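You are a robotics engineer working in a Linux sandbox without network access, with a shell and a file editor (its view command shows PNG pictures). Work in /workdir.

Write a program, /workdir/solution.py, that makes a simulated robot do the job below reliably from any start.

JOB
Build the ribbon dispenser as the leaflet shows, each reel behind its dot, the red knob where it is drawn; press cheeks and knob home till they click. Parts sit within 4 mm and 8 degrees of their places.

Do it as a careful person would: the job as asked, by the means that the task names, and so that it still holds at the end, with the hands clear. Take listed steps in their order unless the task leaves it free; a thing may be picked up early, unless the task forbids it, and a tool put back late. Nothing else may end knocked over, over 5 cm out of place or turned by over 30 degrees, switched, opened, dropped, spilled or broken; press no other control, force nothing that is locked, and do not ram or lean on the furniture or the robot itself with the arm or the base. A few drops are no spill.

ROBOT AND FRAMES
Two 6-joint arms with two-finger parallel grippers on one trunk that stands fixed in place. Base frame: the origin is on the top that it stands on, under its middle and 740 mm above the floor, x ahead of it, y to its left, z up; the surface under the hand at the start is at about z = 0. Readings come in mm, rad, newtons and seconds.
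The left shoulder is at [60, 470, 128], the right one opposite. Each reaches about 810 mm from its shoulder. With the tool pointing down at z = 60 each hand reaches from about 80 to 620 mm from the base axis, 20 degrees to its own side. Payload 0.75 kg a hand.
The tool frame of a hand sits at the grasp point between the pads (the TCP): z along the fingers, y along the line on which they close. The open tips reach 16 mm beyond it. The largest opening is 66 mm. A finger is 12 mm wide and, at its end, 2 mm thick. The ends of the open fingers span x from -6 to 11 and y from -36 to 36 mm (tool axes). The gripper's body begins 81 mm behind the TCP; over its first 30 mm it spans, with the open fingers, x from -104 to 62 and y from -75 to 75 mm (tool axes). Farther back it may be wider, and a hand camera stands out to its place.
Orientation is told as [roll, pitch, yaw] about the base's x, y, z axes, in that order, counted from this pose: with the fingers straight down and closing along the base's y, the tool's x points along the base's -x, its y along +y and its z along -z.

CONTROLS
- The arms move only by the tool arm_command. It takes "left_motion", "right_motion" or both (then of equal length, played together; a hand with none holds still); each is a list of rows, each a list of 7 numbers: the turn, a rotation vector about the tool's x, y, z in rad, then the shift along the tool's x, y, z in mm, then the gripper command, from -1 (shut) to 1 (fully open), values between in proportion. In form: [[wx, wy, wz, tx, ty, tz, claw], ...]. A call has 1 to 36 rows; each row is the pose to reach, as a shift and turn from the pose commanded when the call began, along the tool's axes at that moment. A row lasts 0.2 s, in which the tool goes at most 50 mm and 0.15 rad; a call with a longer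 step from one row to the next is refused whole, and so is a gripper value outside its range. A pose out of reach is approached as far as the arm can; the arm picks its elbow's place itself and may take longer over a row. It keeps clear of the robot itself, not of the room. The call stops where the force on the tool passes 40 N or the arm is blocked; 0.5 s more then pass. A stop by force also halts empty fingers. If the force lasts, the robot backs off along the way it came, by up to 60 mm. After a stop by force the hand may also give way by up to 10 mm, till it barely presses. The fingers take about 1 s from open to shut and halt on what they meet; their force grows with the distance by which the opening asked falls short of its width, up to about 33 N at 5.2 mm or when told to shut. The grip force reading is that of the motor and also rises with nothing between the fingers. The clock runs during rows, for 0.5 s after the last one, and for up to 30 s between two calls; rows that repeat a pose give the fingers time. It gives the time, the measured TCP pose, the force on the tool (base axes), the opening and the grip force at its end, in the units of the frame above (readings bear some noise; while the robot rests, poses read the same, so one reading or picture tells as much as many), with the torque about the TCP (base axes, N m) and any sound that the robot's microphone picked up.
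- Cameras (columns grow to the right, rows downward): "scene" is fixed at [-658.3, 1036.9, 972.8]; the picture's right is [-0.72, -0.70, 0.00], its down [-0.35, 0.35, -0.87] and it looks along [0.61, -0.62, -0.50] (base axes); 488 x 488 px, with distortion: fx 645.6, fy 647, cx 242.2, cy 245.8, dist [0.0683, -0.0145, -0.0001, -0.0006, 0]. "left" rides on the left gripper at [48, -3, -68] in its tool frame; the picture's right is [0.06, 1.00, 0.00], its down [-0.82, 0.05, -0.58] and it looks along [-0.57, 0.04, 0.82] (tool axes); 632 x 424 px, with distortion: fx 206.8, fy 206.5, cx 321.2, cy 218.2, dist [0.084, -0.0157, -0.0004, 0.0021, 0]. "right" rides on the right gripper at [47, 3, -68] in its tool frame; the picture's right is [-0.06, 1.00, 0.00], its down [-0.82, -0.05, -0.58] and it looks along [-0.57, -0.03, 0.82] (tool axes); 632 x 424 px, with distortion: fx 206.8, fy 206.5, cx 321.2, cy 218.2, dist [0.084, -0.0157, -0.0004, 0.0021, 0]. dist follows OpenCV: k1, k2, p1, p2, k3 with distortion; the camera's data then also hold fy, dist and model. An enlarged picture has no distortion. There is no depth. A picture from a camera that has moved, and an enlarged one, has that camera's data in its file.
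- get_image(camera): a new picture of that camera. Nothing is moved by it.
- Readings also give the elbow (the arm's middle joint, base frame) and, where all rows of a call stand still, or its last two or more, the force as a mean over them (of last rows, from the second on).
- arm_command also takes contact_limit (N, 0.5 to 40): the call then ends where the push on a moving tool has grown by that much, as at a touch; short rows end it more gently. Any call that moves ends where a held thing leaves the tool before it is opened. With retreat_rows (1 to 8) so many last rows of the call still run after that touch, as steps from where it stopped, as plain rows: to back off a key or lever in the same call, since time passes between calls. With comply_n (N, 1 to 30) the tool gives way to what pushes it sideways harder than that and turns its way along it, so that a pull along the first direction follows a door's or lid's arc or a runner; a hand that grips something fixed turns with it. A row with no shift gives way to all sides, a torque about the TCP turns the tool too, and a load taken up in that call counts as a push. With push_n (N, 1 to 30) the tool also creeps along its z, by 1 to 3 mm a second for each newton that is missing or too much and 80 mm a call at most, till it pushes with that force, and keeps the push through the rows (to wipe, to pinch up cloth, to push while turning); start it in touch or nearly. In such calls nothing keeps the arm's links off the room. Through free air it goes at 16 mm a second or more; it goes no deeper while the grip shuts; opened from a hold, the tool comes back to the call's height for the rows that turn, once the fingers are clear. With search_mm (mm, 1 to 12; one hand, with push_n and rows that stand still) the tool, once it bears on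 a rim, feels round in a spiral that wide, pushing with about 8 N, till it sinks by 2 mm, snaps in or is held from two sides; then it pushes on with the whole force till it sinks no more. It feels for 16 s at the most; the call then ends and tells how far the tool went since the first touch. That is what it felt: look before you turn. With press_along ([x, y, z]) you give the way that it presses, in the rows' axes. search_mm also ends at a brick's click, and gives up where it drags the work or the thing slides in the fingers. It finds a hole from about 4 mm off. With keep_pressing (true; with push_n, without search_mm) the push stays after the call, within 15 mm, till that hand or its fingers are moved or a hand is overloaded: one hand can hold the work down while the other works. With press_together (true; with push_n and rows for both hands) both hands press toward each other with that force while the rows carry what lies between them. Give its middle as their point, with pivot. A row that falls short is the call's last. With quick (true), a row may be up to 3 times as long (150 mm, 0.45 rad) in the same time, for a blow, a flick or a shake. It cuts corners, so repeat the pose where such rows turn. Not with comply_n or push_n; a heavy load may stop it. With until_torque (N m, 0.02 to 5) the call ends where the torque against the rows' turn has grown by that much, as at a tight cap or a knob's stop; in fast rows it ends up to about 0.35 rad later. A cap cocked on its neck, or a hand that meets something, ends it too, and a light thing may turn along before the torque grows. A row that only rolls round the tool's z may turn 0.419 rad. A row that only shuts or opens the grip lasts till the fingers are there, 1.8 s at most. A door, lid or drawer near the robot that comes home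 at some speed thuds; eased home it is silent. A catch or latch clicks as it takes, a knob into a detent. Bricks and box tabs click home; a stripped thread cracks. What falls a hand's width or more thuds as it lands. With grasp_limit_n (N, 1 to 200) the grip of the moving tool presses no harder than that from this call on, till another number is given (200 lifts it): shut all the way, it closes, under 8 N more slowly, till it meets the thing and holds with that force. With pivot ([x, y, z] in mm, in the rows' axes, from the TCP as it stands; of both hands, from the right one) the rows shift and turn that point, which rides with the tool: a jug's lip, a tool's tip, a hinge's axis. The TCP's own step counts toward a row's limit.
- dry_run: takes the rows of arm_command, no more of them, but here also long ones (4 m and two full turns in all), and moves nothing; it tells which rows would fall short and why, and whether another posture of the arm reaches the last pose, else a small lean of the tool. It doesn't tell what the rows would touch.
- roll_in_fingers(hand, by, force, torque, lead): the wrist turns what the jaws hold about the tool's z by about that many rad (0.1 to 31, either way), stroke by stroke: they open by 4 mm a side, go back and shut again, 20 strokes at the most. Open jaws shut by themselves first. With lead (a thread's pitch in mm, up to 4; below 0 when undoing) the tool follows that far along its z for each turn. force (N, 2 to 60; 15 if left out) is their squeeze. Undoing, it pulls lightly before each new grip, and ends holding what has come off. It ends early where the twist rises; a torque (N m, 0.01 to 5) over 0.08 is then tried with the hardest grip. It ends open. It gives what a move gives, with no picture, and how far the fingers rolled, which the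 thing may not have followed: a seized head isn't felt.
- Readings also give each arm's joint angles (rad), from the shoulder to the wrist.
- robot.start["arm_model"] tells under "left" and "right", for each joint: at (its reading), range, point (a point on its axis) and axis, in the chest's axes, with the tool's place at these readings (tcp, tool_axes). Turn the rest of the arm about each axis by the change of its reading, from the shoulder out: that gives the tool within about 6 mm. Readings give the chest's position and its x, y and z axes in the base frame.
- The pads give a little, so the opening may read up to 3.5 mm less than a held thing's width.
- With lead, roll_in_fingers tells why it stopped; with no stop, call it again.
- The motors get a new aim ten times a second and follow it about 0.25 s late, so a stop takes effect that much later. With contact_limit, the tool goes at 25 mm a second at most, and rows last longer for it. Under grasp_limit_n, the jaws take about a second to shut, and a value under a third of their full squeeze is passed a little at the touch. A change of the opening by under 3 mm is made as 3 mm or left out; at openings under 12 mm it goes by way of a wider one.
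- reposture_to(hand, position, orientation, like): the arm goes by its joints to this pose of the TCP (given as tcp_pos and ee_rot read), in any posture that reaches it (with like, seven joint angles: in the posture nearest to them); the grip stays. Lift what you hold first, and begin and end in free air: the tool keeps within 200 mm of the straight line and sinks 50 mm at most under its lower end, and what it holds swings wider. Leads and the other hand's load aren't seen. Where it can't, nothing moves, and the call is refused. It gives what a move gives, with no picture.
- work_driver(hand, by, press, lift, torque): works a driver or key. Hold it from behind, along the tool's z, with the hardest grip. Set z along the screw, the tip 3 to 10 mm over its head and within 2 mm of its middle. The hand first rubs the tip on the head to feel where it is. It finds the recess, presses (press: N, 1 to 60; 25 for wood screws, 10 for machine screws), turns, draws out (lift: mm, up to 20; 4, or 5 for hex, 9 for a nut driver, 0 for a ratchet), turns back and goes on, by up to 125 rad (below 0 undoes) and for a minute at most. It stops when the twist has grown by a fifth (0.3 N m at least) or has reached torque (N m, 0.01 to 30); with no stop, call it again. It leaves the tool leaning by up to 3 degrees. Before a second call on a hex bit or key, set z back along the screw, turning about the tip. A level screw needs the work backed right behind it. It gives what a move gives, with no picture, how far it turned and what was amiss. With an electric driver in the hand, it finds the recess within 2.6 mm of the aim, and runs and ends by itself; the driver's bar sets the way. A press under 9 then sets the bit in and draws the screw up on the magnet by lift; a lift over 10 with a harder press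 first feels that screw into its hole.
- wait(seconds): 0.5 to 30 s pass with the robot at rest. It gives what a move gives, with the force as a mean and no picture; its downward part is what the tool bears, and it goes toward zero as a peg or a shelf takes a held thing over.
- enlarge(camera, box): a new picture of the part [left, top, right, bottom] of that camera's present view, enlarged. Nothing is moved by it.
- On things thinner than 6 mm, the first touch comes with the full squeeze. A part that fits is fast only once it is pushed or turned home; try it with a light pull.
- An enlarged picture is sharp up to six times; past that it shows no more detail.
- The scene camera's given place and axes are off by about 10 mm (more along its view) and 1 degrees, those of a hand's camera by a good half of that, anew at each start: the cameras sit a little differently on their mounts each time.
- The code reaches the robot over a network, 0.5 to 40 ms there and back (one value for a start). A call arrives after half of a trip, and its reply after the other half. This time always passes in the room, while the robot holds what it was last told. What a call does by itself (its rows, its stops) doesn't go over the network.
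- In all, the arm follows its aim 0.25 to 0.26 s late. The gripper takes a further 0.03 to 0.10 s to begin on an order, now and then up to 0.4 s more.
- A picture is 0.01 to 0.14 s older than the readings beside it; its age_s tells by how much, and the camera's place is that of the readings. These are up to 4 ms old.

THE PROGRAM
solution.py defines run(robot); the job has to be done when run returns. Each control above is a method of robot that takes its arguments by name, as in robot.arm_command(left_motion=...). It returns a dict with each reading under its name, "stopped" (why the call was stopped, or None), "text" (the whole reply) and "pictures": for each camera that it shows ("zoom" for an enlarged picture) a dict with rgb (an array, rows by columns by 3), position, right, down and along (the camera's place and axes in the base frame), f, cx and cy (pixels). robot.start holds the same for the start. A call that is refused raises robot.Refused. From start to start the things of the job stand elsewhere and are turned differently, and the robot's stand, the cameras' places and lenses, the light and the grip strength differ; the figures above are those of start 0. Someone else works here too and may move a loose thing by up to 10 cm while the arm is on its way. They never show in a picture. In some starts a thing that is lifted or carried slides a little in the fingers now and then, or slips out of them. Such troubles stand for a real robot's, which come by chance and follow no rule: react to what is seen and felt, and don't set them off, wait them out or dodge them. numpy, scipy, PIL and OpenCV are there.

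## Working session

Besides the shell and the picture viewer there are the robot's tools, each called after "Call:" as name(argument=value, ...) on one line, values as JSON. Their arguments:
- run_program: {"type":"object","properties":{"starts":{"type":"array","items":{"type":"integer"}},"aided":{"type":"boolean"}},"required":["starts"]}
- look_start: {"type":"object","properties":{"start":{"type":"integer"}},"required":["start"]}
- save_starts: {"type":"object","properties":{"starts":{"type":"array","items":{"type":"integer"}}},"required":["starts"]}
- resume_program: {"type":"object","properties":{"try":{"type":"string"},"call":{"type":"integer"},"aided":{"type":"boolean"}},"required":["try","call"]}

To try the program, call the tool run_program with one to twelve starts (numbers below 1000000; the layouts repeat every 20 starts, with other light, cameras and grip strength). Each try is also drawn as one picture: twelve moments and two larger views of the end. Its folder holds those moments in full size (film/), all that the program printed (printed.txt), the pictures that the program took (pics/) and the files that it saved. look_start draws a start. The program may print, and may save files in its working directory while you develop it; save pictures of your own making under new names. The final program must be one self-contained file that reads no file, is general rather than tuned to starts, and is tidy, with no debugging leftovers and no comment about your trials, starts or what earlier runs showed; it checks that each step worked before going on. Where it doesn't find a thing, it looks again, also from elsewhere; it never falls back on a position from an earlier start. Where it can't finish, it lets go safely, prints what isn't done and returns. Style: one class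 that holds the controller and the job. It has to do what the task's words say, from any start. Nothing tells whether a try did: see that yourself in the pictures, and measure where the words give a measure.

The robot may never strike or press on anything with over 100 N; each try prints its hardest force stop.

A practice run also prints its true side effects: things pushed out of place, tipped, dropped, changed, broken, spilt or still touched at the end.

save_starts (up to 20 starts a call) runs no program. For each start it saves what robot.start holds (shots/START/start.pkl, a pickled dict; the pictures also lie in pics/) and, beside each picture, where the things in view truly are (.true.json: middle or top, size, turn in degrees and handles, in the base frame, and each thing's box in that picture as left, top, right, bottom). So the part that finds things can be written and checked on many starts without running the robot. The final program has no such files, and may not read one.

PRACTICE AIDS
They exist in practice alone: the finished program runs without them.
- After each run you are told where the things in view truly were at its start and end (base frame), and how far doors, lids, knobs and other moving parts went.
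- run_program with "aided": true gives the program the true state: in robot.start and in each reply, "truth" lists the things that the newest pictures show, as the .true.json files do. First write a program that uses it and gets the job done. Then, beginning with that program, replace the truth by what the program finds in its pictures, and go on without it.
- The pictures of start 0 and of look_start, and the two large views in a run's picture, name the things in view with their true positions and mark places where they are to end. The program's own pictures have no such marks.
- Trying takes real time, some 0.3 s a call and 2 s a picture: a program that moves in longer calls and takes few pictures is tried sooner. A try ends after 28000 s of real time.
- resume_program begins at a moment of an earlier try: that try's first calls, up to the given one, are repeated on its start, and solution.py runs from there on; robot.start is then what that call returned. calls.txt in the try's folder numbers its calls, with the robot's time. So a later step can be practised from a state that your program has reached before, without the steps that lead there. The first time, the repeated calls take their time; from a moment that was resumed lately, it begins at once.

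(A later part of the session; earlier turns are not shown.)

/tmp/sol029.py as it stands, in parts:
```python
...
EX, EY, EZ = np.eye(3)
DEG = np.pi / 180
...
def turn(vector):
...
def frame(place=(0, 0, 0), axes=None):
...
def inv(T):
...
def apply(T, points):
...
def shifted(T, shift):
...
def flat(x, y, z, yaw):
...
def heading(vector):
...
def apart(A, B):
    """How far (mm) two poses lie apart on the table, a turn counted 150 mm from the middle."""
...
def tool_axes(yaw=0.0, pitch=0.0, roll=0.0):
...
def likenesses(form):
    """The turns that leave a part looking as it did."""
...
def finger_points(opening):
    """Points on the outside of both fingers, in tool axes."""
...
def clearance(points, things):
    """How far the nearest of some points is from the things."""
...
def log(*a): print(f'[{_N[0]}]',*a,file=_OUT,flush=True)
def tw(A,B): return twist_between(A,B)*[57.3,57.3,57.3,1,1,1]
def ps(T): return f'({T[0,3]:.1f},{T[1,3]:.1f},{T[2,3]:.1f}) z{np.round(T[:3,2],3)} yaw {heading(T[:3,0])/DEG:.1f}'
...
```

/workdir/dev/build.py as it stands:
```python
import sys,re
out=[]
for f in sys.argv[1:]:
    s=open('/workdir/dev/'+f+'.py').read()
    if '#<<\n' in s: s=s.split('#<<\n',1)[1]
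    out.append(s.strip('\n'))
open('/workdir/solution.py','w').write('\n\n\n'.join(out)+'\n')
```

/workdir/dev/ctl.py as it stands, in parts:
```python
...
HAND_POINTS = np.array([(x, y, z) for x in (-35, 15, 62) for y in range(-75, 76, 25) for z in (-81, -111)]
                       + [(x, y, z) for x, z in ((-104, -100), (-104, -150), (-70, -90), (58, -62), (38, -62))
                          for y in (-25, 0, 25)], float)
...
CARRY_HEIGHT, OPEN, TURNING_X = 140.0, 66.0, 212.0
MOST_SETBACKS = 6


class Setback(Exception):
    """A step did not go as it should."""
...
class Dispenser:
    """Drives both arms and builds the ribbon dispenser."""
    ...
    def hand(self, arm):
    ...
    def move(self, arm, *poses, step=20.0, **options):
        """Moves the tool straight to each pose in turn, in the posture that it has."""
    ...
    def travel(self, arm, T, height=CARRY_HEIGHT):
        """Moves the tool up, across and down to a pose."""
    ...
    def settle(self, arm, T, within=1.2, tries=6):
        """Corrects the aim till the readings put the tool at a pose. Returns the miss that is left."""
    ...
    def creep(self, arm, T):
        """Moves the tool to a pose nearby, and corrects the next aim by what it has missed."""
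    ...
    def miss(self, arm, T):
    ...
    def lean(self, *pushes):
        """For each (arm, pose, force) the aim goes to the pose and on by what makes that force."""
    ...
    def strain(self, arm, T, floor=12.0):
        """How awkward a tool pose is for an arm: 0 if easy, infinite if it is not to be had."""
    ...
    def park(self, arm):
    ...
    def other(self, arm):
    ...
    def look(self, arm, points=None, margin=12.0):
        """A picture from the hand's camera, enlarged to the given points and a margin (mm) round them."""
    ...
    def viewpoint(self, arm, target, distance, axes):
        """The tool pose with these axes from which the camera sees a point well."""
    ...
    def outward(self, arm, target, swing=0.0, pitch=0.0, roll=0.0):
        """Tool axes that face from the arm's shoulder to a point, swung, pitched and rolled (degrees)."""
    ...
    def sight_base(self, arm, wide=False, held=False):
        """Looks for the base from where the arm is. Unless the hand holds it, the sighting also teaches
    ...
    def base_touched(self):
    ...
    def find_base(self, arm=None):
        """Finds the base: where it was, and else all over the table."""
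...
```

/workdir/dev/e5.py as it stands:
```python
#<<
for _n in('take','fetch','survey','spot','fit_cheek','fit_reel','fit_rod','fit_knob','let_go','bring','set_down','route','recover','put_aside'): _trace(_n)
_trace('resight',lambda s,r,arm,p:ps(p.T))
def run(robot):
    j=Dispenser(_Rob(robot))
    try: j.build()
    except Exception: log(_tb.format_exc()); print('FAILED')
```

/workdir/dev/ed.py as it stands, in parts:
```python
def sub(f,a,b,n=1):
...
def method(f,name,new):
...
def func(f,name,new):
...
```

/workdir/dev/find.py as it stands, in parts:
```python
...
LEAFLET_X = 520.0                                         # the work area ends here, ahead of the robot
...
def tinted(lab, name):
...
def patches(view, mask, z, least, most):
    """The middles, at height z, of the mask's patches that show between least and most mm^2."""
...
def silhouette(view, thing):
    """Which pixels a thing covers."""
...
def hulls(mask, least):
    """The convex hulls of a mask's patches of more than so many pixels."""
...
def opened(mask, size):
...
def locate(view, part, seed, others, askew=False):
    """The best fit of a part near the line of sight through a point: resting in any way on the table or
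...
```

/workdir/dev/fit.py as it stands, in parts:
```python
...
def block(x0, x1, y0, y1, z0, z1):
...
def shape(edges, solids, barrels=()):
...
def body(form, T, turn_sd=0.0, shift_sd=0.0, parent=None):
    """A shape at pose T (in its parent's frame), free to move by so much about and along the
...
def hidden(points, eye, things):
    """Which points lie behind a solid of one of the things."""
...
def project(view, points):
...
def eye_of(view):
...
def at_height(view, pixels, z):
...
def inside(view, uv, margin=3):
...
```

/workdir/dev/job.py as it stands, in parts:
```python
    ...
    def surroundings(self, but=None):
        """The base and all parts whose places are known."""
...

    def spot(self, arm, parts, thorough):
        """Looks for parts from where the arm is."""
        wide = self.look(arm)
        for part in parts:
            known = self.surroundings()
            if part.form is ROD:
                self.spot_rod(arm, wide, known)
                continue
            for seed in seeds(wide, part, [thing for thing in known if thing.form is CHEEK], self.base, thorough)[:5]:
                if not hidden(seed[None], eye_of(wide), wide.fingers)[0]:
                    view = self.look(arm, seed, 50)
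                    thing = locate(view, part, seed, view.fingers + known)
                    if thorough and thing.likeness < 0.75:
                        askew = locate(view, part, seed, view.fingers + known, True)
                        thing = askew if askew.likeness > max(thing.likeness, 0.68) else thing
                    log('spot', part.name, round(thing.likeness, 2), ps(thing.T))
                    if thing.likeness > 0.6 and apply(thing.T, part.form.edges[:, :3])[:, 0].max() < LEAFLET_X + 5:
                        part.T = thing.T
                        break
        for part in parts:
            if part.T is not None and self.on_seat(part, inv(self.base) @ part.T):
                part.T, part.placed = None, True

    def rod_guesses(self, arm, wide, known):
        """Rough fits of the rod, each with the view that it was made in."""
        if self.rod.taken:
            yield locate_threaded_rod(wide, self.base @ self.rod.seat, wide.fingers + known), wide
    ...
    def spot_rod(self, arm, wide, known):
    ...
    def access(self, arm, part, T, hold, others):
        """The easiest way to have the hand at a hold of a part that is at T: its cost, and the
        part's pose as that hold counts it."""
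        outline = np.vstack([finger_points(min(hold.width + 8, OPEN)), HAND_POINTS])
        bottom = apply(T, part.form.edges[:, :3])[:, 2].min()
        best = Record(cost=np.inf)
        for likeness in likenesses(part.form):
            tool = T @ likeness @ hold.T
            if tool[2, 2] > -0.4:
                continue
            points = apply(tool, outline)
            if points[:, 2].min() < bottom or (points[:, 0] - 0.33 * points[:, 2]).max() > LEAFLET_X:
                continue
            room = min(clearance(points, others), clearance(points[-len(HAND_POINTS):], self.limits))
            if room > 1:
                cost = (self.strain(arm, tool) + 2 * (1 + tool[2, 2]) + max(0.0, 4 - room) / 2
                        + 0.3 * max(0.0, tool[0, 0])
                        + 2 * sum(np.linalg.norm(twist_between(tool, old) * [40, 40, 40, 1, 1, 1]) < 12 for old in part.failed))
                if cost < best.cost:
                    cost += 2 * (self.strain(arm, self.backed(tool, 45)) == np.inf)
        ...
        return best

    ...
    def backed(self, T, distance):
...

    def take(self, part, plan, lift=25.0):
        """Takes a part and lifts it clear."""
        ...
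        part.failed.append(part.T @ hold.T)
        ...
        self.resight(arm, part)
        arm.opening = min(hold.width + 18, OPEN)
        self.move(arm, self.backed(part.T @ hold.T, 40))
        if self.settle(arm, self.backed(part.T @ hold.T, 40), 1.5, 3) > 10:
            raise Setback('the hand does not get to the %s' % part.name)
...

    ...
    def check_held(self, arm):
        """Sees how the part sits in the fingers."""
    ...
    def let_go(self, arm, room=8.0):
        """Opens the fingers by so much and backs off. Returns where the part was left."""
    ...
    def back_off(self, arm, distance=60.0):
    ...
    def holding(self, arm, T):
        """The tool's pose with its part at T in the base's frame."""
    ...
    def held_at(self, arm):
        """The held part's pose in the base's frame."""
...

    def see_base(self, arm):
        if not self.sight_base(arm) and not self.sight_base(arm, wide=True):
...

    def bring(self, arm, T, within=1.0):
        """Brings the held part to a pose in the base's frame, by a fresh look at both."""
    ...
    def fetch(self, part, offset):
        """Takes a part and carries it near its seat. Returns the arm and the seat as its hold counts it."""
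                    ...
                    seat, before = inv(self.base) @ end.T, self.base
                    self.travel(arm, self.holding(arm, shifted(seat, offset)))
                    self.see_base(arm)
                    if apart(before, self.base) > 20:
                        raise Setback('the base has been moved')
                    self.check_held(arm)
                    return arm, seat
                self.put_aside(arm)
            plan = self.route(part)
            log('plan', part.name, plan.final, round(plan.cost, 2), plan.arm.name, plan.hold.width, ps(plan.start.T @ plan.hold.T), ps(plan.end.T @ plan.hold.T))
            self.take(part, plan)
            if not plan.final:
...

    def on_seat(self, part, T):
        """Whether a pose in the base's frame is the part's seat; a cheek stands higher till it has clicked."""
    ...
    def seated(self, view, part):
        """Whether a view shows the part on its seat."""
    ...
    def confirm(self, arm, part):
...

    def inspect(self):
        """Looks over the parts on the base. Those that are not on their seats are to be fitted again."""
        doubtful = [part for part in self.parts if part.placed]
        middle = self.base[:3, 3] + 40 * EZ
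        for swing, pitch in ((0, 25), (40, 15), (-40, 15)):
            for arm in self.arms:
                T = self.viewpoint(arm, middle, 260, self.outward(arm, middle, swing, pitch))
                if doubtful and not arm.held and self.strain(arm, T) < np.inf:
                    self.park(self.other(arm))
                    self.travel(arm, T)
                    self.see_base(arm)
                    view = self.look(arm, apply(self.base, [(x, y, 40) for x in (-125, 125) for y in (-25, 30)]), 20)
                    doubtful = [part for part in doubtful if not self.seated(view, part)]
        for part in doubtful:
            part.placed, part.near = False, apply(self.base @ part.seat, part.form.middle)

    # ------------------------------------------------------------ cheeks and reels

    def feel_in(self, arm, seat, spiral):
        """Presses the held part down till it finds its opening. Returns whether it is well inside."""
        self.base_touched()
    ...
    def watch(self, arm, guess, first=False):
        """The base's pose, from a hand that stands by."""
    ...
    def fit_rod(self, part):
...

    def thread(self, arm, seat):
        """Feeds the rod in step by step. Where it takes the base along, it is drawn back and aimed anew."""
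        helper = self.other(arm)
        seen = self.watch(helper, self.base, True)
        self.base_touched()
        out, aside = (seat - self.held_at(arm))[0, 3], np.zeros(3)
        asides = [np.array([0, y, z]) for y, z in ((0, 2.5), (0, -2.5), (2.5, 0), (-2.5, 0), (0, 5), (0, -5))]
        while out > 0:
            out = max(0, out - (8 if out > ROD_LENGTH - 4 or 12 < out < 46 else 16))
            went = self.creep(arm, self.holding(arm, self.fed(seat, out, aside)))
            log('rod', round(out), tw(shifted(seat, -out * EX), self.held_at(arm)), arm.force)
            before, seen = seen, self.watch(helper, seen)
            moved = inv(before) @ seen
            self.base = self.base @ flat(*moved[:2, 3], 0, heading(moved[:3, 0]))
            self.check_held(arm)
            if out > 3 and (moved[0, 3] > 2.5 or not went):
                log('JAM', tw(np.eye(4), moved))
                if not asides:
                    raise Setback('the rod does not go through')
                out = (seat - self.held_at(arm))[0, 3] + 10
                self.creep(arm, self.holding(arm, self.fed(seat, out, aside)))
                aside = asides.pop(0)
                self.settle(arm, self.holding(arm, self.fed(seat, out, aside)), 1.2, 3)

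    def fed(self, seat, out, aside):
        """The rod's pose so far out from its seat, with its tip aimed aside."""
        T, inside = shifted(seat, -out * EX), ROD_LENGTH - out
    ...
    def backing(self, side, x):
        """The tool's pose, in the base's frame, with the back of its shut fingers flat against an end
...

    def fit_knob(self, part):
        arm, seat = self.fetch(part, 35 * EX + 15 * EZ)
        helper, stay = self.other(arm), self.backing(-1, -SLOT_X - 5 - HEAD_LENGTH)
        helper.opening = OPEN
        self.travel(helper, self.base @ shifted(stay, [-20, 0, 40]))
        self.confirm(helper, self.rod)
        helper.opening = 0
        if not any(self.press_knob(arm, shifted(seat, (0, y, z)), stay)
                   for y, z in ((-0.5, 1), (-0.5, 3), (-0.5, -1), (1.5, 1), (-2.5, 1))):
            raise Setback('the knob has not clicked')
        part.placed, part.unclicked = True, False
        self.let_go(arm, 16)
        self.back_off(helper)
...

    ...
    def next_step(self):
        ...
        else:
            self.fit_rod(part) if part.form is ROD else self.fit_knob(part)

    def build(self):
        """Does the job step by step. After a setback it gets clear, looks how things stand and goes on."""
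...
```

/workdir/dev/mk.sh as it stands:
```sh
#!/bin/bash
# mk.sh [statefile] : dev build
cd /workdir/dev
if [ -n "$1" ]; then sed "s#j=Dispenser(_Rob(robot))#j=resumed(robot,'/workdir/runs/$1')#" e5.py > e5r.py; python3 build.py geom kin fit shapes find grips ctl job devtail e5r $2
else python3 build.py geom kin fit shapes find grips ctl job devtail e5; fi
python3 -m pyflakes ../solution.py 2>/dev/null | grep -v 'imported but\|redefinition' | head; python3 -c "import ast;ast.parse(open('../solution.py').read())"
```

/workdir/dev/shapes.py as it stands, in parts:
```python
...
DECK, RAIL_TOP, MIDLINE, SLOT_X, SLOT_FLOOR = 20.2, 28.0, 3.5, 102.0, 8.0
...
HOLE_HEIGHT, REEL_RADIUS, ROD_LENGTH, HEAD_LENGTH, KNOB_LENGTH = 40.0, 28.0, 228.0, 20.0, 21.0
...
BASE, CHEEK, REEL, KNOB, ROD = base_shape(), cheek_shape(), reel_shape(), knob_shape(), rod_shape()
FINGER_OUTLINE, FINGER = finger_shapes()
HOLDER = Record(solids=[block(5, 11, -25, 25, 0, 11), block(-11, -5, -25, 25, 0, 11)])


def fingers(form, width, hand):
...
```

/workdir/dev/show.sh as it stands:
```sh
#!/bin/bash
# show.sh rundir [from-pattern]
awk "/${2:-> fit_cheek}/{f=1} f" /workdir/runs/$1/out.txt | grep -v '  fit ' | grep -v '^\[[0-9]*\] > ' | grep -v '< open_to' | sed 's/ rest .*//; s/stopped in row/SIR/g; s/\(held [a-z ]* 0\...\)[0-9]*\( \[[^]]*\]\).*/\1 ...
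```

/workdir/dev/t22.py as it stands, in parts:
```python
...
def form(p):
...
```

```bash
cd /workdir/dev && python3 - <<'E'
from ed import *
func('find.py','seeds','''def in_work_area(place):
    return 40 < place[0] < LEAFLET_X and abs(place[1]) < 520


def seeds(view, part, known, base, on_base):
    """Places where a part may be, by its colour, leaving out things that are known. A cheek has the base's
    own colour, so after it has left the hand near the base, places along the base come first."""
    light, per_mm = view.lab[..., 0], view.f[0] / eye_of(view)[2]
    coarse = np.stack(np.meshgrid(*[np.arange(4, n, 8) for n in view.size]), -1)
    near = cv2.resize(at_height(view, coarse, 0)[..., 0].clip(-1e3, 1e3), view.lab.shape[1::-1]) < LEAFLET_X
    mask = tinted(view.lab, part.tint)
    for thing in known + [body(BASE, base)] * (part.form is CHEEK or not on_base):
        mask &= ~silhouette(view, thing)
    masks, wood = [mask], tinted(view.lab, 'beech') & near
    if part.form is CHEEK and mask.any():
        grounds = [hulls(opened(m, 5 * per_mm), (70 * per_mm) ** 2) for m in (wood, near & (view.lab[..., 1] < -6))]
        masks = [mask & ground for ground in grounds] + [mask & (light < np.median(light[mask]) - 8)]
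    elif part.tint == 'yellow' and wood.any():
        tone = np.hypot(view.lab[..., 1], view.lab[..., 2]) + np.degrees(np.arctan2(view.lab[..., 2], view.lab[..., 1]))
        masks = [mask & (tone > np.median(tone[wood]) + more) for more in (30, 18, 8)] + [mask]
    least, most = (120, 1300) if part.form is KNOB else (260 if on_base else 150, 6000)
    height = 36 if part.form is REEL else part.form.middle[2] + 6
    places = []
    for mask in masks:
        for place in patches(view, opened(mask, 4 * per_mm), height, least, most):
            if in_work_area(place) and all(np.linalg.norm(place - other) > 20 for other in places):
                places.append(place)
    along = apply(base, [(x, MIDLINE, RAIL_TOP + 5) for x in range(-105, 106, 35)])
    gaps = np.linalg.norm((along - part.near)[:, :2], axis=1)
    first = [along[i] for i in np.argsort(gaps)[:4] if part.form is CHEEK and part.taken and gaps[i] < 130]
    return [place for place in first + places[:5] if inside(view, project(view, place[None]))[0]]
''')
method('job.py','spot','''    def spot(self, arm, parts, thorough):
        """Looks for parts from where the arm is."""
        wide = self.look(arm)
        for part in parts:
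            known = self.surroundings()
            if part.form is ROD:
                self.spot_rod(arm, wide, known)
                continue
            best = Record(likeness=0.6, T=None)
            for seed in seeds(wide, part, [thing for thing in known if thing.form is CHEEK], self.base, thorough):
                if best.likeness > 0.75 or hidden(seed[None], eye_of(wide), wide.fingers)[0]:
                    continue
                view = self.look(arm, seed, 50)
                for askew in (False, True)[:1 + thorough]:
                    thing = locate(view, part, seed, view.fingers + known, askew)
                    thing.likeness -= 0.06 * askew
                    log('spot', part.name, askew, round(thing.likeness, 2), thing.seen, ps(thing.T))
                    if all(map(in_work_area, apply(thing.T, part.form.edges[::9, :3]) - 5 * EX)):
                        best = max(best, thing, key=lambda t: t.likeness)
                    if best.likeness > 0.75:
                        break
            part.T = best.T
        for part in parts:
            if part.T is not None and self.on_seat(part, inv(self.base) @ part.T):
                part.T, part.placed = None, True
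''')
# room for the fingers
sub('job.py',"""        arm.opening = min(hold.width + 18, OPEN)
        self.move(arm, self.backed(part.T @ hold.T, 40))
""","""        arm.opening = self.widest(part, hold)
        self.move(arm, self.backed(part.T @ hold.T, 40))
""")
sub('job.py','''    def take(self, part, plan, lift=25.0):''','''    def widest(self, part, hold):
        """The opening, with as much to spare as there is room for, at which the fingers go round a part."""
        for spare in (18, 14, 10, 6):
            opening = min(hold.width + spare, OPEN)
            if clearance(apply(part.T @ hold.T, finger_points(opening)), self.surroundings(part)) > min(2, spare / 2 - 3):
                return opening
        raise Setback('there is no room for the fingers beside the %s' % part.name)

    def take(self, part, plan, lift=25.0):''')
sub('job.py',"""        best = Record(cost=np.inf)
        for likeness in likenesses(part.form):""","""        bounds = self.limits + [body(SPAN, self.base)] * self.reels[0].placed
        best = Record(cost=np.inf)
        for likeness in likenesses(part.form):""")
sub('job.py',"clearance(points[-len(HAND_POINTS):], self.limits))","clearance(points[-len(HAND_POINTS):], bounds))")
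sub('shapes.py',"HOLDER = Record(solids=[block(5, 11, -25, 25, 0, 11), block(-11, -5, -25, 25, 0, 11)])\n",
"HOLDER = Record(solids=[block(5, 11, -25, 25, 0, 11), block(-11, -5, -25, 25, 0, 11)])    # hides a cheek's foot\nSPAN = Record(solids=[block(-112, 112, MIDLINE - 33, MIDLINE + 33, 0, 80)])               # round cheeks and reels\n")
# base seen from elsewhere
sub('job.py',"""                    self.travel(arm, self.holding(arm, shifted(seat, offset)))
                    self.see_base(arm)
                    if apart(before, self.base) > 20:
                        raise Setback('the base has been moved')
                    self.check_held(arm)
""","""                    self.travel(arm, self.holding(arm, shifted(seat, offset)))
                    in_sight = self.sight_base(arm)
                    if not in_sight:
                        self.find_base(arm)
                    if apart(before, self.base) > 20:
                        raise Setback('the base has been moved')
                    if not in_sight:
                        self.travel(arm, self.holding(arm, shifted(seat, offset)))
                    self.check_held(arm)
""")
method('job.py','see_base','')
method('job.py','inspect','''    def inspect(self):
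        """Looks over the parts on the base. Those that are not on their seats are to be fitted again."""
        doubtful = [part for part in self.parts if part.placed]
        for swing, pitch in ((0, 25), (40, 15), (-40, 15)):
            for arm in self.arms:
                if not doubtful or arm.held:
                    continue
                seats = apply(self.base, [(part.seat[0, 3], MIDLINE, 40) for part in doubtful])
                target = (2 * min(seats, key=lambda seat: np.linalg.norm(seat - arm.true.points[0])) + seats.mean(0)) / 3
                T = self.viewpoint(arm, target, 260, self.outward(arm, target, swing, pitch))
                if self.strain(arm, T) < np.inf:
                    self.park(self.other(arm))
                    self.travel(arm, T)
                    if not self.sight_base(arm) and not self.sight_base(arm, wide=True):
                        raise Setback('the base is not where it was')
                    view = self.look(arm, apply(self.base, [(x, y, 40) for x in (-125, 125) for y in (-25, 30)]), 20)
                    doubtful = [part for part in doubtful if not self.seated(view, part)]
        for part in doubtful:
            part.placed, part.near = False, apply(self.base @ part.seat, part.form.middle)
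''')
method('job.py','thread','''    def thread(self, arm, seat):
        """Feeds the rod in step by step. Where its tip catches, it is drawn back and aimed anew."""
        helper = self.other(arm)
        seen = self.watch(helper, self.base, True)
        self.base_touched()
        out, lag, aim = (seat - self.held_at(arm))[0, 3], 0.0, seat
        asides = [turn(EX * (first + way) * DEG) @ (size * EZ) for size, first in ((4.5, 0), (8, 30))
                  for way in (0, 120, 240, 180, 300, 60)]
        while out > 0:
            out = max(0, out - (2.5 if lag > 3 else 8 if out > ROD_LENGTH - 4 or 12 < out < 46 else 16))
            went = self.creep(arm, self.holding(arm, shifted(aim, -out * EX)))
            log('rod', round(out), tw(shifted(seat, -out * EX), self.held_at(arm)), arm.force)
            before, seen = seen, self.watch(helper, seen)
            moved = inv(before) @ seen
            self.base = self.base @ flat(*moved[:2, 3], 0, heading(moved[:3, 0]))
            self.check_held(arm)
            lag = (seat - self.held_at(arm))[0, 3] - out
            if out + lag > 12 and (lag > 6 or not went):
                log('JAM', lag, tw(np.eye(4), moved))
                if not asides:
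                    raise Setback('the rod does not go through')
                out, lag = out + lag + 7, 0.0
                self.creep(arm, self.holding(arm, shifted(aim, -out * EX)))
                aim = frame(seat[:3, 3], turn(np.cross(EX, asides.pop(0)) / ROD_LENGTH) @ seat[:3, :3])
                self.settle(arm, self.holding(arm, shifted(aim, -out * EX)), 1.0, 4)
''')
method('job.py','fed','')
method('job.py','backing','''    def backing(self, side):
        """The tool's pose, in the base's frame, with the back of its shut fingers flat against the knob
        (side 1) or the head of the rod (side -1)."""
        x = SLOT_X + 6 + KNOB_LENGTH if side > 0 else -SLOT_X - 5 - HEAD_LENGTH
        axes = tool_axes(np.pi * (side > 0), -20 * DEG)
        return frame(np.array([x, MIDLINE, SLOT_FLOOR + HOLE_HEIGHT - 10]) - axes @ [-1.2, 0, 16], axes)

    def hover_at_end(self, arm, side):
        """Brings a hand over an end of the rod, and checks the part there."""
        arm.opening = OPEN
        self.travel(arm, self.base @ shifted(self.backing(side), [20 * side, 0, 40]))
        self.confirm(arm, self.knob if side > 0 else self.rod)
        arm.opening = 0

    def touch_end(self, arm, side):
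        """Lays the shut fingers against an end of the rod."""
        T = self.base @ shifted(self.backing(side), 9 * side * EX)
        self.move(arm, T)
        self.settle(arm, T)
        self.move(arm, self.base @ shifted(self.backing(side), 2 * (side > 0) * EX), step=3)

    def ease_off(self, *arms):
        self.lean(*[(arm, self.hand(arm), np.zeros(3)) for arm in arms])
''')
method('job.py','fit_knob','''    def fit_knob(self, part):
        arm, seat = self.fetch(part, 35 * EX + 15 * EZ)
        helper, clicks = self.other(arm), self.clicks
        self.hover_at_end(helper, -1)
        if not any(self.slide_knob(arm, shifted(seat, (0, y, z))) for y, z in ((-0.5, 1), (-0.5, 3), (-0.5, -1), (1.5, 1), (-2.5, 1))):
            raise Setback('the knob does not go onto the rod')
        part.placed, part.unclicked = True, self.clicks == clicks
        self.let_go(arm, 16)
        self.back_off(helper)
        if not part.unclicked:
            self.inspect()
''')
method('job.py','press_knob','''    def slide_knob(self, arm, seat):
        """Slides the knob onto the rod, against the other hand and no harder than the grip can bear.
        Returns whether it is on."""
        helper, clicks, way = self.other(arm), self.clicks, self.base[:3, 0]
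        self.bring(arm, shifted(seat, 19 * EX), 0.8)
        self.touch_end(helper, -1)
        self.base_touched()
        for out in (14, 10):
            self.creep(arm, self.holding(arm, shifted(seat, out * EX)))
        for force in SLIDE_FORCES:
            went = self.lean((arm, self.holding(arm, shifted(seat, max(3.0, out - 3.5) * EX)), -force * way),
                             (helper, self.base @ self.backing(-1), force * way))
            log('knob', force, tw(seat, self.held_at(arm)), arm.force, tw(self.backing(-1), inv(self.base) @ self.hand(helper)), helper.force)
            out, *aside = (self.held_at(arm) - seat)[:3, 3]
            gap = out - (inv(self.base) @ self.hand(helper) - self.backing(-1))[0, 3]
            if self.clicks > clicks or not went or np.hypot(*aside) > 7:
                break
        self.ease_off(arm, helper)
        self.move(helper, shifted(self.hand(helper), -10 * way))
        if self.clicks > clicks or gap < 7.5 and np.hypot(*aside) < 4:
            return True
        self.move(arm, shifted(self.hand(arm), (22 - (self.held_at(arm) - seat)[0, 3]) * way), step=8)
        return False

    def press_knob(self, part):
        """Presses knob and rod together between the backs of both hands' fingers."""
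        ends = min([list(zip(self.arms, sides)) for sides in ((-1, 1), (1, -1))],
                   key=lambda ends: sum(self.strain(arm, self.base @ self.backing(side)) for arm, side in ends))
        for step in (self.hover_at_end, self.touch_end):
            for arm, side in sorted(ends, key=lambda end: end[1]):
                step(arm, side)
        clicks, way = self.clicks, self.base[:3, 0]
        self.base_touched()
        for force in range(4, 42, 4):
            went = self.lean(*[(arm, self.base @ self.backing(side), -side * force * way) for arm, side in ends])
            misses = np.array([(inv(self.base) @ self.hand(arm) - self.backing(side))[:3, 3] for arm, side in ends])
            gap = sum(side * miss[0] for (_, side), miss in zip(ends, misses))
            log('squeeze', force, round(gap, 1), misses[0], misses[1], self.left.force, self.right.force)
            pressed = min(abs(arm.force @ way) for arm in self.arms)
            part.unclicked = self.clicks == clicks and not (pressed > 30 and abs(gap) < 4)
            if not part.unclicked or not went or np.abs(misses).max() > 8:
                break
        self.ease_off(*self.arms)
        for arm, side in ends:
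            self.move(arm, shifted(self.hand(arm), 12 * side * way), shifted(self.hand(arm), 20 * side * way + 70 * EZ))
            arm.opening = OPEN
        if part.unclicked:
            raise Setback('the knob has not clicked')
        self.inspect()
''')
sub('job.py',"""        else:
            self.fit_rod(part) if part.form is ROD else self.fit_knob(part)
""","""        elif part.form is ROD:
            self.fit_rod(part)
        else:
            self.press_knob(part) if part.placed else self.fit_knob(part)
""")
sub('ctl.py',"MOST_SETBACKS = 6\n","MOST_SETBACKS = 6\nSLIDE_FORCES = (2, 6, 10, 14)\n")
E
grep -n "def inside" -A4 fit.py; ls ../runs/029_start67/state* ../runs/029_start63/state* ../runs/029_start66/state* | sed 's/.*runs.//' | tr '\n' ' '; ./mk.sh 029_start67/state0437.pk; grep -n '^43[678] ' ../runs/029_start67/calls.txt
```

```text
154:def inside(view, uv, margin=3):
155-    return np.all((uv >= margin) & (uv <= view.size - 1 - margin), axis=-1)
156-
157-
158-def colours_at(image, uv):
029_start63/state0000.pk 029_start63/state0146.pk 029_start63/state0174.pk 029_start63/state0189.pk 029_start63/state0220.pk 029_start63/state0249.pk 029_start63/state0277.pk 029_start63/state0312.pk 029_start63/state0453.pk 029_start63/state0508.pk 029_start63/state0534.pk 029_start63/state0565.pk 029_start63/state0593.pk 029_start63/state0623.pk 029_start66/state0000.pk 029_start66/state0107.pk 029_start66/state0134.pk 029_start66/state0152.pk 029_start66/state0172.pk 029_start66/state0183.pk 029_start66/state0195.pk 029_start66/state0201.pk 029_start67/state0000.pk 029_start67/state0110.pk 029_start67/state0131.pk 029_start67/state0193.pk 029_start67/state0211.pk 029_start67/state0237.pk 029_start67/state0263.pk 029_start67/state0285.pk 029_start67/state0305.pk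 029_start67/state0392.pk 029_start67/state0437.pk 436:436 705.5 s enlarge
437:437 705.7 s enlarge
438:438 711.4 s arm_command
```

Call:
resume_program(try="029_start67", call=437)

```text
start 67: the program ran to its end; ended at 853 s after 76 calls; force stops 0; side effects: none; picture: runs/030_start67/film.png
truly, at the start (base frame, mm): dispenser base middle [238.0, -223.0, 14.0], turned -167.0 degrees; satin reel middle [421.0, -318.0, 36.0], turned -180.0 degrees; satin reel middle [421.0, -206.0, 36.0], turned -180.0 degrees; satin reel middle [421.0, -374.0, 36.0], turned -180.0 degrees; satin reel middle [421.0, -262.0, 36.0], turned -180.0 degrees; dispenser rod middle [383.0, 40.0, 27.0], turned -2.0 degrees; end cheek middle [461.0, 16.0, 39.0], turned -92.0 degrees; end cheek middle [458.0, -59.0, 39.0], turned -92.0 degrees; rod knob middle [477.0, 164.0, 19.0], turned -109.0 degrees; parts board middle [429.0, 37.0, 14.0], turned -92.0 degrees; reel rack middle [420.0, -290.0, 8.0], turned -90.0 degrees; dispenser leaflet middle [630.0, -161.0, 133.0], turned -89.0 degrees; teal t-shirt middle [330.0, 423.0, 36.0], its own corners (two of the hem, then the upper outer ends) [[335.0, 344.0, 5.0], [327.0, 416.0, 5.0], [429.0, 472.0, 5.0], [254.0, 368.0, 5.0]], the middle of its top edge [354.0, 507.0, 9.0], 20% lying open; washing tub middle [340.0, 420.0, 35.0], turned 0.0 degrees
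truly, at the end (base frame, mm): dispenser base middle [242.0, -99.0, 14.0], turned -89.0 degrees; satin reel middle [243.0, -36.0, 48.0], turned -179.0 degrees; satin reel middle [244.0, -77.0, 48.0], turned -179.0 degrees; satin reel middle [245.0, -119.0, 48.0], turned -179.0 degrees; satin reel middle [246.0, -161.0, 48.0], turned -179.0 degrees; dispenser rod middle [246.0, -96.0, 47.0], turned 1.0 degrees; end cheek middle [243.0, 3.0, 39.0], turned -89.0 degrees; end cheek middle [247.0, -201.0, 39.0], turned -89.0 degrees; rod knob middle [249.0, -219.0, 47.0], turned 1.0 degrees; teal t-shirt middle [330.0, 423.0, 36.0], its own corners (two of the hem, then the upper outer ends) [[335.0, 344.0, 5.0], [327.0, 416.0, 5.0], [429.0, 472.0, 5.0], [254.0, 368.0, 5.0]], the middle of its top edge [354.0, 507.0, 9.0], 20% lying open; washing tub middle [340.0, 420.0, 35.0], turned 0.0 degrees; reel rack middle [420.0, -290.0, 8.0], turned -90.0 degrees; checked napkin middle [309.0, -733.0, 20.0], its own corners [[237.0, -684.0, 1.0], [278.0, -793.0, 1.0], [277.0, -769.0, 38.0], [365.0, -613.0, 3.0]], 22% lying open
The ribbon dispenser is built.
```

```bash
cd /workdir/dev && ./show.sh 030_start67 'plan knob' 170 | grep -v 'seat .* reel'
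```

```text
[441] plan knob True 1.49 right 24 (323.9,33.1,23.1) z[-0.37 0.45 -0.81] yaw 132.1 (250.5,-225.3,55.4) z[-0.02 0.82 -0.57] yaw -89.3
[444] resight 0.93 [-0.65 0.49 0.02 0.89 2.45 -4.52]
[444] < resight right knob (320.0,41.7,1.1) z[-0. -0.01 1. ] yaw -48.9
[448] < settle right 2.34 [-0.03 0.04 -0.08 -1.08 1.74 -1.15]
[449] resight 0.95 [-0.09 0.2 0.01 -0.1 -0.08 -0.39]
[449] < resight right knob (319.9,41.6,0.7) z[ 0. -0.01 1. ] yaw -48.8
[453] < settle right 1.03 [ 0.36 -0.13 -0.09 0.42 0.77 0.34]
[456] held knob 0.92 [ 0.1 -1.33 0.07 -0.73 0.03 -0.73]
[459] < sight_base right True (244.4,-98.9,-0.1) z[ 0. -0. 1.] yaw -89.1
[460] held knob 0.8 [ 0.04 -0.78 0.03 -0.16 -0.02 -0.14]
[462] < sight_base left True (244.7,-99.9,-0.0) z[0. 0. 1.] yaw -89.0
[463] seat rod 0.91 0.91 [ 0.01 0.6 0.65 -1.91 -1.01 -0.63]
[465] held knob 0.88 [ 0.07 -0.3 0.05 -0. -0.02 -0.16]
[466] < sight_base right True (244.7,-99.1,-0.2) z[ 0. -0. 1.] yaw -89.1
[471] < settle right 0.56 [ 0.1 0.27 -0.24 -0.32 0.23 -0.05]
[474] < settle left 0.96 [-0.21 -0.08 -0.15 -0.55 0.09 0.72]
[478] knob 2 [ 0.22 -0.03 0.06 6.92 -0.43 0.8 ] [-1.1 -0.4 -0.1] [-0.15 0.55 0.09 -1.54 1.64 -0.27] [-0.3 3.8 0.8]
[479] knob 6 [ 0.37 0.1 0.17 4.41 -0.99 1.6 ] [-0.9 -5.1 0.4] [-0.04 0.43 0.24 -1.2 1.9 -0.14] [-1.1 8.7 1.1]
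[480] knob 10 [ 0.38 0.1 -0.06 3.92 -0.13 1.01] [ -1. -10.4 1. ] [-0.04 0.33 0.12 -1.41 2.3 -0.15] [ 0. 11.1 -0.3]
[481] knob 14 [ 0.38 0.1 -0.11 3.72 0.09 1.01] [ -1.7 -14.3 -0.1] [-0.03 0.28 0.11 -1.41 2.49 -0.15] [-1.6 15.7 0.1]
[486] STATE ['knob']
[488] < sight_base left True (244.5,-100.2,-0.1) z[0. 0. 1.] yaw -89.1
[489] seat rod 0.91 0.91 [ 0.01 0.65 0.09 -0.68 0.1 -0.56]
[491] < sight_base right True (244.4,-100.0,0.0) z[ 0. -0. 1.] yaw -89.1
[492] seat knob 0.94 0.94 [ 0. -0.38 0.03 2.49 -0.27 -0.73]
[497] < settle left 1.17 [-0.1 -0.18 0.09 1.05 -0.33 0.3 ]
[500] < settle right 0.89 [ 0.03 0.04 0.17 -0.85 0.02 0.15]
[502] squeeze 4 5.1 [-2.29 -2.07 -0.27] [ 2.78 -1.84 -0.63] [0.4 5.5 0.7] [-1.6 -5.9 0.8]
[503] squeeze 8 4.8 [-2.4 -1.87 -0.28] [ 2.41 -1.55 -0.27] [-0.7 10. -0.4] [-1.8 -9.4 0.2]
[504] squeeze 12 5.0 [-2.19 -1.8 -0.18] [ 2.82 -1.17 0.03] [-0.8 13.3 -0.1] [ -0.6 -14.1 0.3]
[505] >> arm_command {} None heard: snap
[505] squeeze 16 4.0 [-2.11 -1.81 -0.29] [ 1.92 -0.98 -0.07] [-2.1 19.7 2.3] [ -1.9 -14.9 -0.9]
[511] < sight_base left True (244.6,-99.6,0.2) z[ 0. -0. 1.] yaw -89.1
[512] seat pink cheek 0.81 0.81 [ 0.35 0.71 -0.93 0.01 0.32 -1.31]
[512] seat purple cheek 0.88 0.88 [-1.49 -0.37 -0.42 1.99 -0.59 -0.84]
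[512] seat rod 0.92 0.92 [ 0.01 0.62 0.2 0.3 1.18 -2.38]
[512] seat knob 0.22 0.73 [-0. -0.24 0.05 0.16 0.71 0.47]
```

```bash
cd /workdir/dev && python3 - <<'E'
from ed import *
sub('ctl.py',"SLIDE_FORCES = (2, 6, 10, 14)\n","")
sub('job.py',"for force in SLIDE_FORCES:","for force in (2, 6, 10):")
sub('job.py',"(pressed > 30 and abs(gap) < 4)","(pressed > 30 and gap < 6.5)")
E
./mk.sh 029_start63/state0312.pk
```

```text
(no output)
```

Call:
resume_program(try="029_start63", call=312)

```text
start 63: the program ran to its end; ended at 864 s after 199 calls; force stops 0; side effects: none; picture: runs/031_start63/film.png
truly, at the start (base frame, mm): dispenser base middle [235.0, -66.0, 14.0], turned -124.0 degrees; satin reel middle [421.0, -168.0, 36.0], turned -180.0 degrees; satin reel middle [421.0, -56.0, 36.0], turned -180.0 degrees; satin reel middle [421.0, -224.0, 36.0], turned -180.0 degrees; satin reel middle [421.0, -112.0, 36.0], turned -180.0 degrees; dispenser rod middle [382.0, 192.0, 27.0], turned 0.0 degrees; end cheek middle [461.0, 171.0, 39.0], turned -90.0 degrees; end cheek middle [460.0, 96.0, 39.0], turned -90.0 degrees; rod knob middle [463.0, 207.0, 19.0], turned 154.0 degrees; parts board middle [428.0, 191.0, 14.0], turned -90.0 degrees; reel rack middle [420.0, -140.0, 8.0], turned -90.0 degrees; dispenser leaflet middle [631.0, -3.0, 133.0], turned -92.0 degrees; teal t-shirt middle [330.0, 573.0, 36.0], its own corners (two of the hem, then the upper outer ends) [[335.0, 494.0, 5.0], [327.0, 566.0, 5.0], [429.0, 622.0, 5.0], [254.0, 518.0, 5.0]], the middle of its top edge [353.0, 657.0, 9.0], 20% lying open; washing tub middle [340.0, 570.0, 35.0], turned 0.0 degrees
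truly, at the end (base frame, mm): dispenser base middle [240.0, 4.0, 14.0], turned -91.0 degrees; satin reel middle [245.0, 68.0, 48.0], turned -2.0 degrees; satin reel middle [245.0, 26.0, 48.0], turned 179.0 degrees; satin reel middle [243.0, -16.0, 48.0], turned 179.0 degrees; satin reel middle [241.0, -60.0, 48.0], turned 179.0 degrees; dispenser rod middle [243.0, 8.0, 47.0], turned -1.0 degrees; end cheek middle [246.0, 106.0, 39.0], turned -91.0 degrees; end cheek middle [241.0, -98.0, 39.0], turned -92.0 degrees; rod knob middle [241.0, -114.0, 47.0], turned 179.0 degrees; teal t-shirt middle [330.0, 573.0, 36.0], its own corners (two of the hem, then the upper outer ends) [[335.0, 494.0, 5.0], [327.0, 566.0, 5.0], [429.0, 622.0, 5.0], [254.0, 518.0, 5.0]], the middle of its top edge [353.0, 657.0, 9.0], 20% lying open; checked napkin middle [309.0, -583.0, 20.0], its own corners [[237.0, -534.0, 1.0], [278.0, -643.0, 1.0], [277.0, -619.0, 38.0], [365.0, -463.0, 3.0]], 22% lying open; washing tub middle [340.0, 570.0, 35.0], turned 0.0 degrees; parts board middle [428.0, 191.0, 14.0], turned -90.0 degrees; reel rack middle [420.0, -140.0, 8.0], turned -90.0 degrees
The ribbon dispenser is built.
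```

```bash
cd /workdir/dev && ./show.sh 031_start63 'plan rod' 170 | grep -v 'seat .* reel\|held \|resight' | head -70; ./mk.sh 029_start66/state0134.pk
```

```text
[320] plan rod True 1.46 left 22 (383.6,309.0,33.6) z[ 0. -0.31 -0.95] yaw 90.3 (245.6,121.8,57.6) z[-0. -0.34 -0.94] yaw 88.6
[327] < settle left 1.41 [-0.13 -0.39 -0.13 0.52 -0.83 0.91]
[332] < settle left 1.22 [-0.2 0.15 -0.24 -0.87 -0.72 -0.28]
[337] < sight_base left True (240.0,2.7,-0.2) z[0. 0. 1.] yaw -91.4
[343] < sight_base left True (240.2,3.0,-0.3) z[0. 0. 1.] yaw -91.4
[348] < settle left 0.89 [ 0.05 0.3 0.1 -0.78 0.25 -0.08]
[350] rod 236 [-0.14 0.04 -0.13 -0.2 -0.44 0.01] [0. 0.1 0.5]
[353] rod 228 [-0.02 0.14 -0.09 -0.55 0.13 -0.58] [ 0.1 -0.5 -0.1]
[356] rod 220 [-0.07 0.56 0.11 -4.04 0.3 -1.76] [-0.7 5.3 -0.6]
[359] rod 218 [-0.01 -0.22 -0.26 1.34 -0.34 0.48] [-0.2 0.4 -1. ]
[362] rod 202 [ 0.22 -0.56 -0.13 0.83 -0.36 0.78] [-0.1 -0.2 -1.2]
[365] rod 186 [-0.26 -0.1 0.13 1.68 -1.27 -0.02] [-1. 0. -0.8]
[368] rod 170 [-0.14 0.21 0.09 -1. -0.69 -0.39] [0. 0.3 0.1]
[371] rod 154 [-0.08 -0.23 0.06 0.13 -0.83 0.31] [-0.6 0.1 -0.5]
[374] rod 138 [ 0.03 0.15 -0.24 -0.52 -0.12 -0.17] [-1.4 1.6 0.2]
[377] rod 122 [-0.08 0.03 -0. -0.55 -0.43 -0.7 ] [-1. 0.8 0.1]
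[380] rod 106 [-0.07 0.08 -0.01 0.98 -0.49 -0.79] [-0.4 0.5 -0.4]
[383] rod 90 [-0.07 -0.1 0.01 -0.35 -0.74 -1.08] [-1.4 0.4 -0.2]
[386] rod 74 [-0.12 0.11 0.19 -0.13 -1.11 -0.27] [ 0.3 0.5 -0.3]
[389] rod 58 [-0.12 0.2 -0.06 0.22 -0.31 -0.32] [-1.1 0.5 -0.9]
[392] rod 42 [-0.01 0.38 -0.12 -0.04 -0.47 -0.47] [-0.9 0.3 -1.8]
[395] rod 34 [-0.12 -0.27 -0.2 0.16 -0.02 -0.7 ] [-0.6 1.1 -1. ]
[398] rod 26 [ 0.05 0.08 0.11 -0.46 -0.4 0.64] [-1.4 0.6 -0.5]
[401] rod 18 [-0.01 0.33 -0.3 -2.58 0.84 -0.42] [-2.3 5. 1. ]
[404] rod 15 [ 0.05 0.13 -0.11 1.32 0.39 -0.2 ] [-1.4 1. -0.3]
[407] rod 7 [-0.12 -0. -0.07 -0.82 0.33 -0.18] [-0.5 1.2 -1. ]
[410] rod 0 [-0.12 0.11 0.08 -0.18 -0.62 -0.08] [-2.7 5.1 1. ]
[415] < sight_base left True (240.2,3.7,-0.1) z[0. 0. 1.] yaw -91.4
[416] seat rod 0.94 0.94 [ 0.01 0.89 0.31 -0.1 -0.38 -0.95]
[416] STATE ['knob']
[421] spot knob False 0.93 82 (465.1,207.7,7.8) z[-0.01 -0.01 1. ] yaw -0.0
[421] plan knob False 4.21 left 24 (467.1,209.6,27.8) z[ 0.01 0.01 -1. ] yaw -140.0 (322.5,37.0,20.0) z[ 0. 0. -1.] yaw 100.0
[427] < settle left 0.71 [-0.1 -0.07 0.07 0.52 0.4 0.23]
[431] < settle left 0.66 [-0.05 0.01 0.04 -0.22 0.32 0.52]
[441] < settle left 2.18 [ 0.3 0.07 -0.08 -1.08 1.84 -0.33]
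[444] plan knob True 1.21 right 24 (324.6,32.9,17.5) z[-0.2 0.54 -0.82] yaw 110.0 (240.7,-121.8,55.6) z[ 0.02 0.82 -0.57] yaw -91.5
[451] < settle right 1.12 [-0.19 0.07 0.08 -0.45 -0.11 -0.99]
[456] < settle right 1.01 [ 0.08 -0.01 -0.09 0.38 0.19 0.91]
[463] < sight_base right True (240.3,4.6,-0.2) z[0. 0. 1.] yaw -91.4
[466] < sight_base left True (240.2,3.8,-0.1) z[0. 0. 1.] yaw -91.4
[467] seat rod 0.86 0.86 [ 0.01 0.68 0.26 -0.17 -0.32 -0.52]
[470] < sight_base right True (239.9,4.5,-0.3) z[0. 0. 1.] yaw -91.4
[474] < settle right 0.41 [-0.16 0.02 0.02 0.07 0.32 0.18]
[477] < settle left 1.15 [ 0.25 -0.19 0.26 0.42 0.98 0.12]
[481] knob 2 [-0.07 -0.16 -0.01 7.3 -0.42 0.42] [-1.8 -1.7 -1.3] [-0.19 0.14 0.12 -0.36 -0.48 0.3 ] [-1.1 2.8 0.7]
[482] knob 6 [-0. 0.19 -0.1 4.75 -0.35 0.83] [ 0.3 -2.6 -1.9] [-0.08 0.14 0.1 -0.27 -0.38 0.31] [0. 5.9 0. ]
[483] knob 10 [ 0.06 0.19 -0.08 4.15 -0.07 0.83] [-1.8 -9.9 -0.2] [-0.08 0.03 -0.13 -0.17 -0.18 0.31] [-0.4 10.6 0.3]
[488] STATE ['knob']
[490] < sight_base left True (240.3,3.9,0.1) z[0. 0. 1.] yaw -91.4
[491] seat rod 0.91 0.91 [ 0.01 0.69 0.01 -0.52 0.05 -0.42]
[493] < sight_base right True (240.2,4.2,0.1) z[ 0. -0. 1.] yaw -91.3
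[494] seat knob 0.28 0.95 [-0. -0.55 -0.18 2.1 -0.4 -1.42]
[496] < settle left 0.99 [ 0.22 0.23 -0.09 -0.9 0.18 0.16]
[498] < settle right 1.19 [-0.34 0.29 0.32 0.97 -0.37 -0.08]
[500] squeeze 4 4.4 [-0.88 0.69 -1.22] [ 3.48 -1.17 0.12] [ 0. 5. -0.9] [-1.6 -5.8 -0.5]
[501] squeeze 8 4.1 [-0.88 0.88 -1.22] [ 3.18 -0.88 -0.98] [ 0.8 8.7 -0.8] [ -1.7 -11.8 0.2]
[502] squeeze 12 3.9 [-1.19 1.28 -1.22] [ 2.67 -0.49 -0.58] [ 1.6 13.2 -0.3] [ -1. -15. 0.6]
[503] >> arm_command {} None heard: snap
[503] squeeze 16 2.9 [-1.2 1.58 -1.21] [ 1.66 -0.52 -0.38] [ 1. 15.5 -0.6] [ -1.3 -17.2 0.6]
[509] < sight_base left True (240.3,5.1,0.3) z[-0.01 -0. 1. ] yaw -91.3
[510] seat pink cheek 0.85 0.85 [-0.45 0.58 -0.91 1.04 0.05 -1.52]
[510] seat purple cheek 0.88 0.88 [-0.2 -0.53 -0.22 0.99 -0.31 0.44]
[510] seat rod 0.85 0.85 [ 0. 0.25 0.19 -0.3 0.38 -1.83]
[510] seat knob 0.22 0.73 [ 0. -0.22 0.03 0.21 0.35 0.54]
```

Call:
resume_program(try="029_start66", call=134)

```text
start 66: the program ran to its end; ended at 796 s after 340 calls; force stops 0; side effects: none; picture: runs/032_start66/film.png
truly, at the start (base frame, mm): dispenser base middle [218.0, -69.0, 14.0], turned -102.0 degrees; satin reel middle [421.0, -318.0, 36.0], turned -180.0 degrees; satin reel middle [421.0, -206.0, 36.0], turned -180.0 degrees; satin reel middle [421.0, -374.0, 36.0], turned -180.0 degrees; satin reel middle [421.0, -262.0, 36.0], turned -180.0 degrees; dispenser rod middle [377.0, 35.0, 27.0], turned 4.0 degrees; end cheek middle [457.0, 19.0, 39.0], turned -86.0 degrees; end cheek middle [462.0, -56.0, 39.0], turned -86.0 degrees; rod knob middle [463.0, 176.0, 19.0], turned -169.0 degrees; parts board middle [422.0, 37.0, 14.0], turned -86.0 degrees; reel rack middle [420.0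, -290.0, 8.0], turned -90.0 degrees; teal t-shirt middle [330.0, 423.0, 36.0], its own corners (two of the hem, then the upper outer ends) [[335.0, 344.0, 5.0], [327.0, 416.0, 5.0], [429.0, 472.0, 5.0], [254.0, 368.0, 5.0]], the middle of its top edge [354.0, 507.0, 9.0], 20% lying open; washing tub middle [340.0, 420.0, 35.0], turned 0.0 degrees; dispenser leaflet middle [622.0, -143.0, 133.0], turned -88.0 degrees
truly, at the end (base frame, mm): dispenser base middle [239.0, -86.0, 14.0], turned -89.0 degrees; satin reel middle [243.0, -23.0, 48.0], turned -180.0 degrees; satin reel middle [243.0, -65.0, 48.0], turned -180.0 degrees; satin reel middle [242.0, -107.0, 48.0], turned -179.0 degrees; satin reel middle [242.0, -150.0, 48.0], turned -179.0 degrees; dispenser rod middle [243.0, -82.0, 47.0], turned 1.0 degrees; end cheek middle [241.0, 16.0, 39.0], turned -90.0 degrees; end cheek middle [243.0, -188.0, 39.0], turned -90.0 degrees; rod knob middle [244.0, -205.0, 47.0], turned -179.0 degrees; teal t-shirt middle [330.0, 423.0, 36.0], its own corners (two of the hem, then the upper outer ends) [[335.0, 344.0, 5.0], [327.0, 416.0, 5.0], [429.0, 472.0, 5.0], [254.0, 368.0, 5.0]], the middle of its top edge [354.0, 507.0, 9.0], 20% lying open; washing tub middle [340.0, 420.0, 35.0], turned 0.0 degrees; reel rack middle [420.0, -290.0, 8.0], turned -90.0 degrees; checked napkin middle [309.0, -733.0, 20.0], its own corners [[237.0, -684.0, 1.0], [278.0, -793.0, 1.0], [277.0, -769.0, 38.0], [365.0, -613.0, 3.0]], 22% lying open
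The ribbon dispenser is built.
```

```bash
cd /workdir/dev && ./show.sh 032_start66 '> fit_cheek' 170 | grep -v 'seat .* reel\|sight_base\|settle' | awk '/plan pink reel/{exit} 1' | head -70
```

```text
[138] spot purple cheek False 0.0 0 (267.9,-163.9,13.0) z[-1. 0. 0.] yaw 180.0
[138] spot purple cheek True 0.67 59 (263.8,-195.5,21.7) z[ 0.12 0.92 -0.38] yaw -72.7
[139] spot purple cheek False 0.57 97 (223.5,-157.9,0.3) z[-0.04 0.01 1. ] yaw -4.4
[139] spot purple cheek True 0.91 133 (241.1,-191.7,23.2) z[-0. 0.95 0.32] yaw 83.6
[139] plan purple cheek True 3.56 right 50 (240.7,-154.9,47.6) z[ 0.03 -0.28 -0.96] yaw -91.1 (241.7,-197.5,50.6) z[-0.01 0.82 -0.57] yaw -89.2
[141] resight 0.97 [ 1.87 0.84 1.19 0.67 -0.63 -1.42]
[141] < resight right purple cheek (241.8,-192.3,21.8) z[-0.02 0.94 0.35] yaw 87.6
[146] resight 0.96 [0.26 0.32 0.14 0.11 0.12 0.09]
[146] < resight right purple cheek (241.9,-192.2,21.9) z[-0.02 0.94 0.35] yaw 88.6
[151] held purple cheek 0.92 [ 0.19 -1.01 0.09 -0.52 -0.05 0.15]
[154] held purple cheek 0.96 [-0.02 3.86 -0.02 4.17 -0.06 2.11]
[156] held purple cheek 0.94 [ 0.14 -0.37 0.32 -0.23 0.06 0.19]
[160] >> arm_command {'push_n': 8, 'press_along': [0.9405981202345689, 0.3133838594626571, 0.1306358788368847], 'search_mm': 3} SIR 3 (right hand): it sank and bears agai
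[161] held purple cheek 0.92 [-0.37 1.17 0.2 -0.28 0.28 -0.88]
[162] felt [ 0.53 1.75 -0.3 -1.43 0.04 0.9 ] [ 1.2 5. -2.8]
[166] seat purple cheek 0.96 0.96 [ 0.47 -0.02 0.12 -0.39 -0.01 0.97]
[166] STATE ['pink reel']
[171] spot pink reel False 0.97 162 (420.0,-316.0,37.7) z[-0.01 1. 0. ] yaw 91.1
```

```bash
cd /workdir/dev && cat > jam.sh <<'E'
#!/bin/bash
# jam.sh state y z from
cat > e14.py <<F
#<<
_h=Dispenser.holding
def _hh(self,arm,T):
    if arm.held.part is self.rod and (self.rod.seat-T)[0,3]<$4:
        T=frame(T[:3,3],turn(np.cross(EX,[0,$2,$3])/ROD_LENGTH)@T[:3,:3])
    return _h(self,arm,T)
Dispenser.holding=_hh
def _stop(self,part): raise RuntimeError('end')
Dispenser.fit_knob=_stop
F
./mk.sh $1 e14
E
chmod +x jam.sh; ./jam.sh 029_start63/state0312.pk -7 0 400
```

```text
(no output)
```

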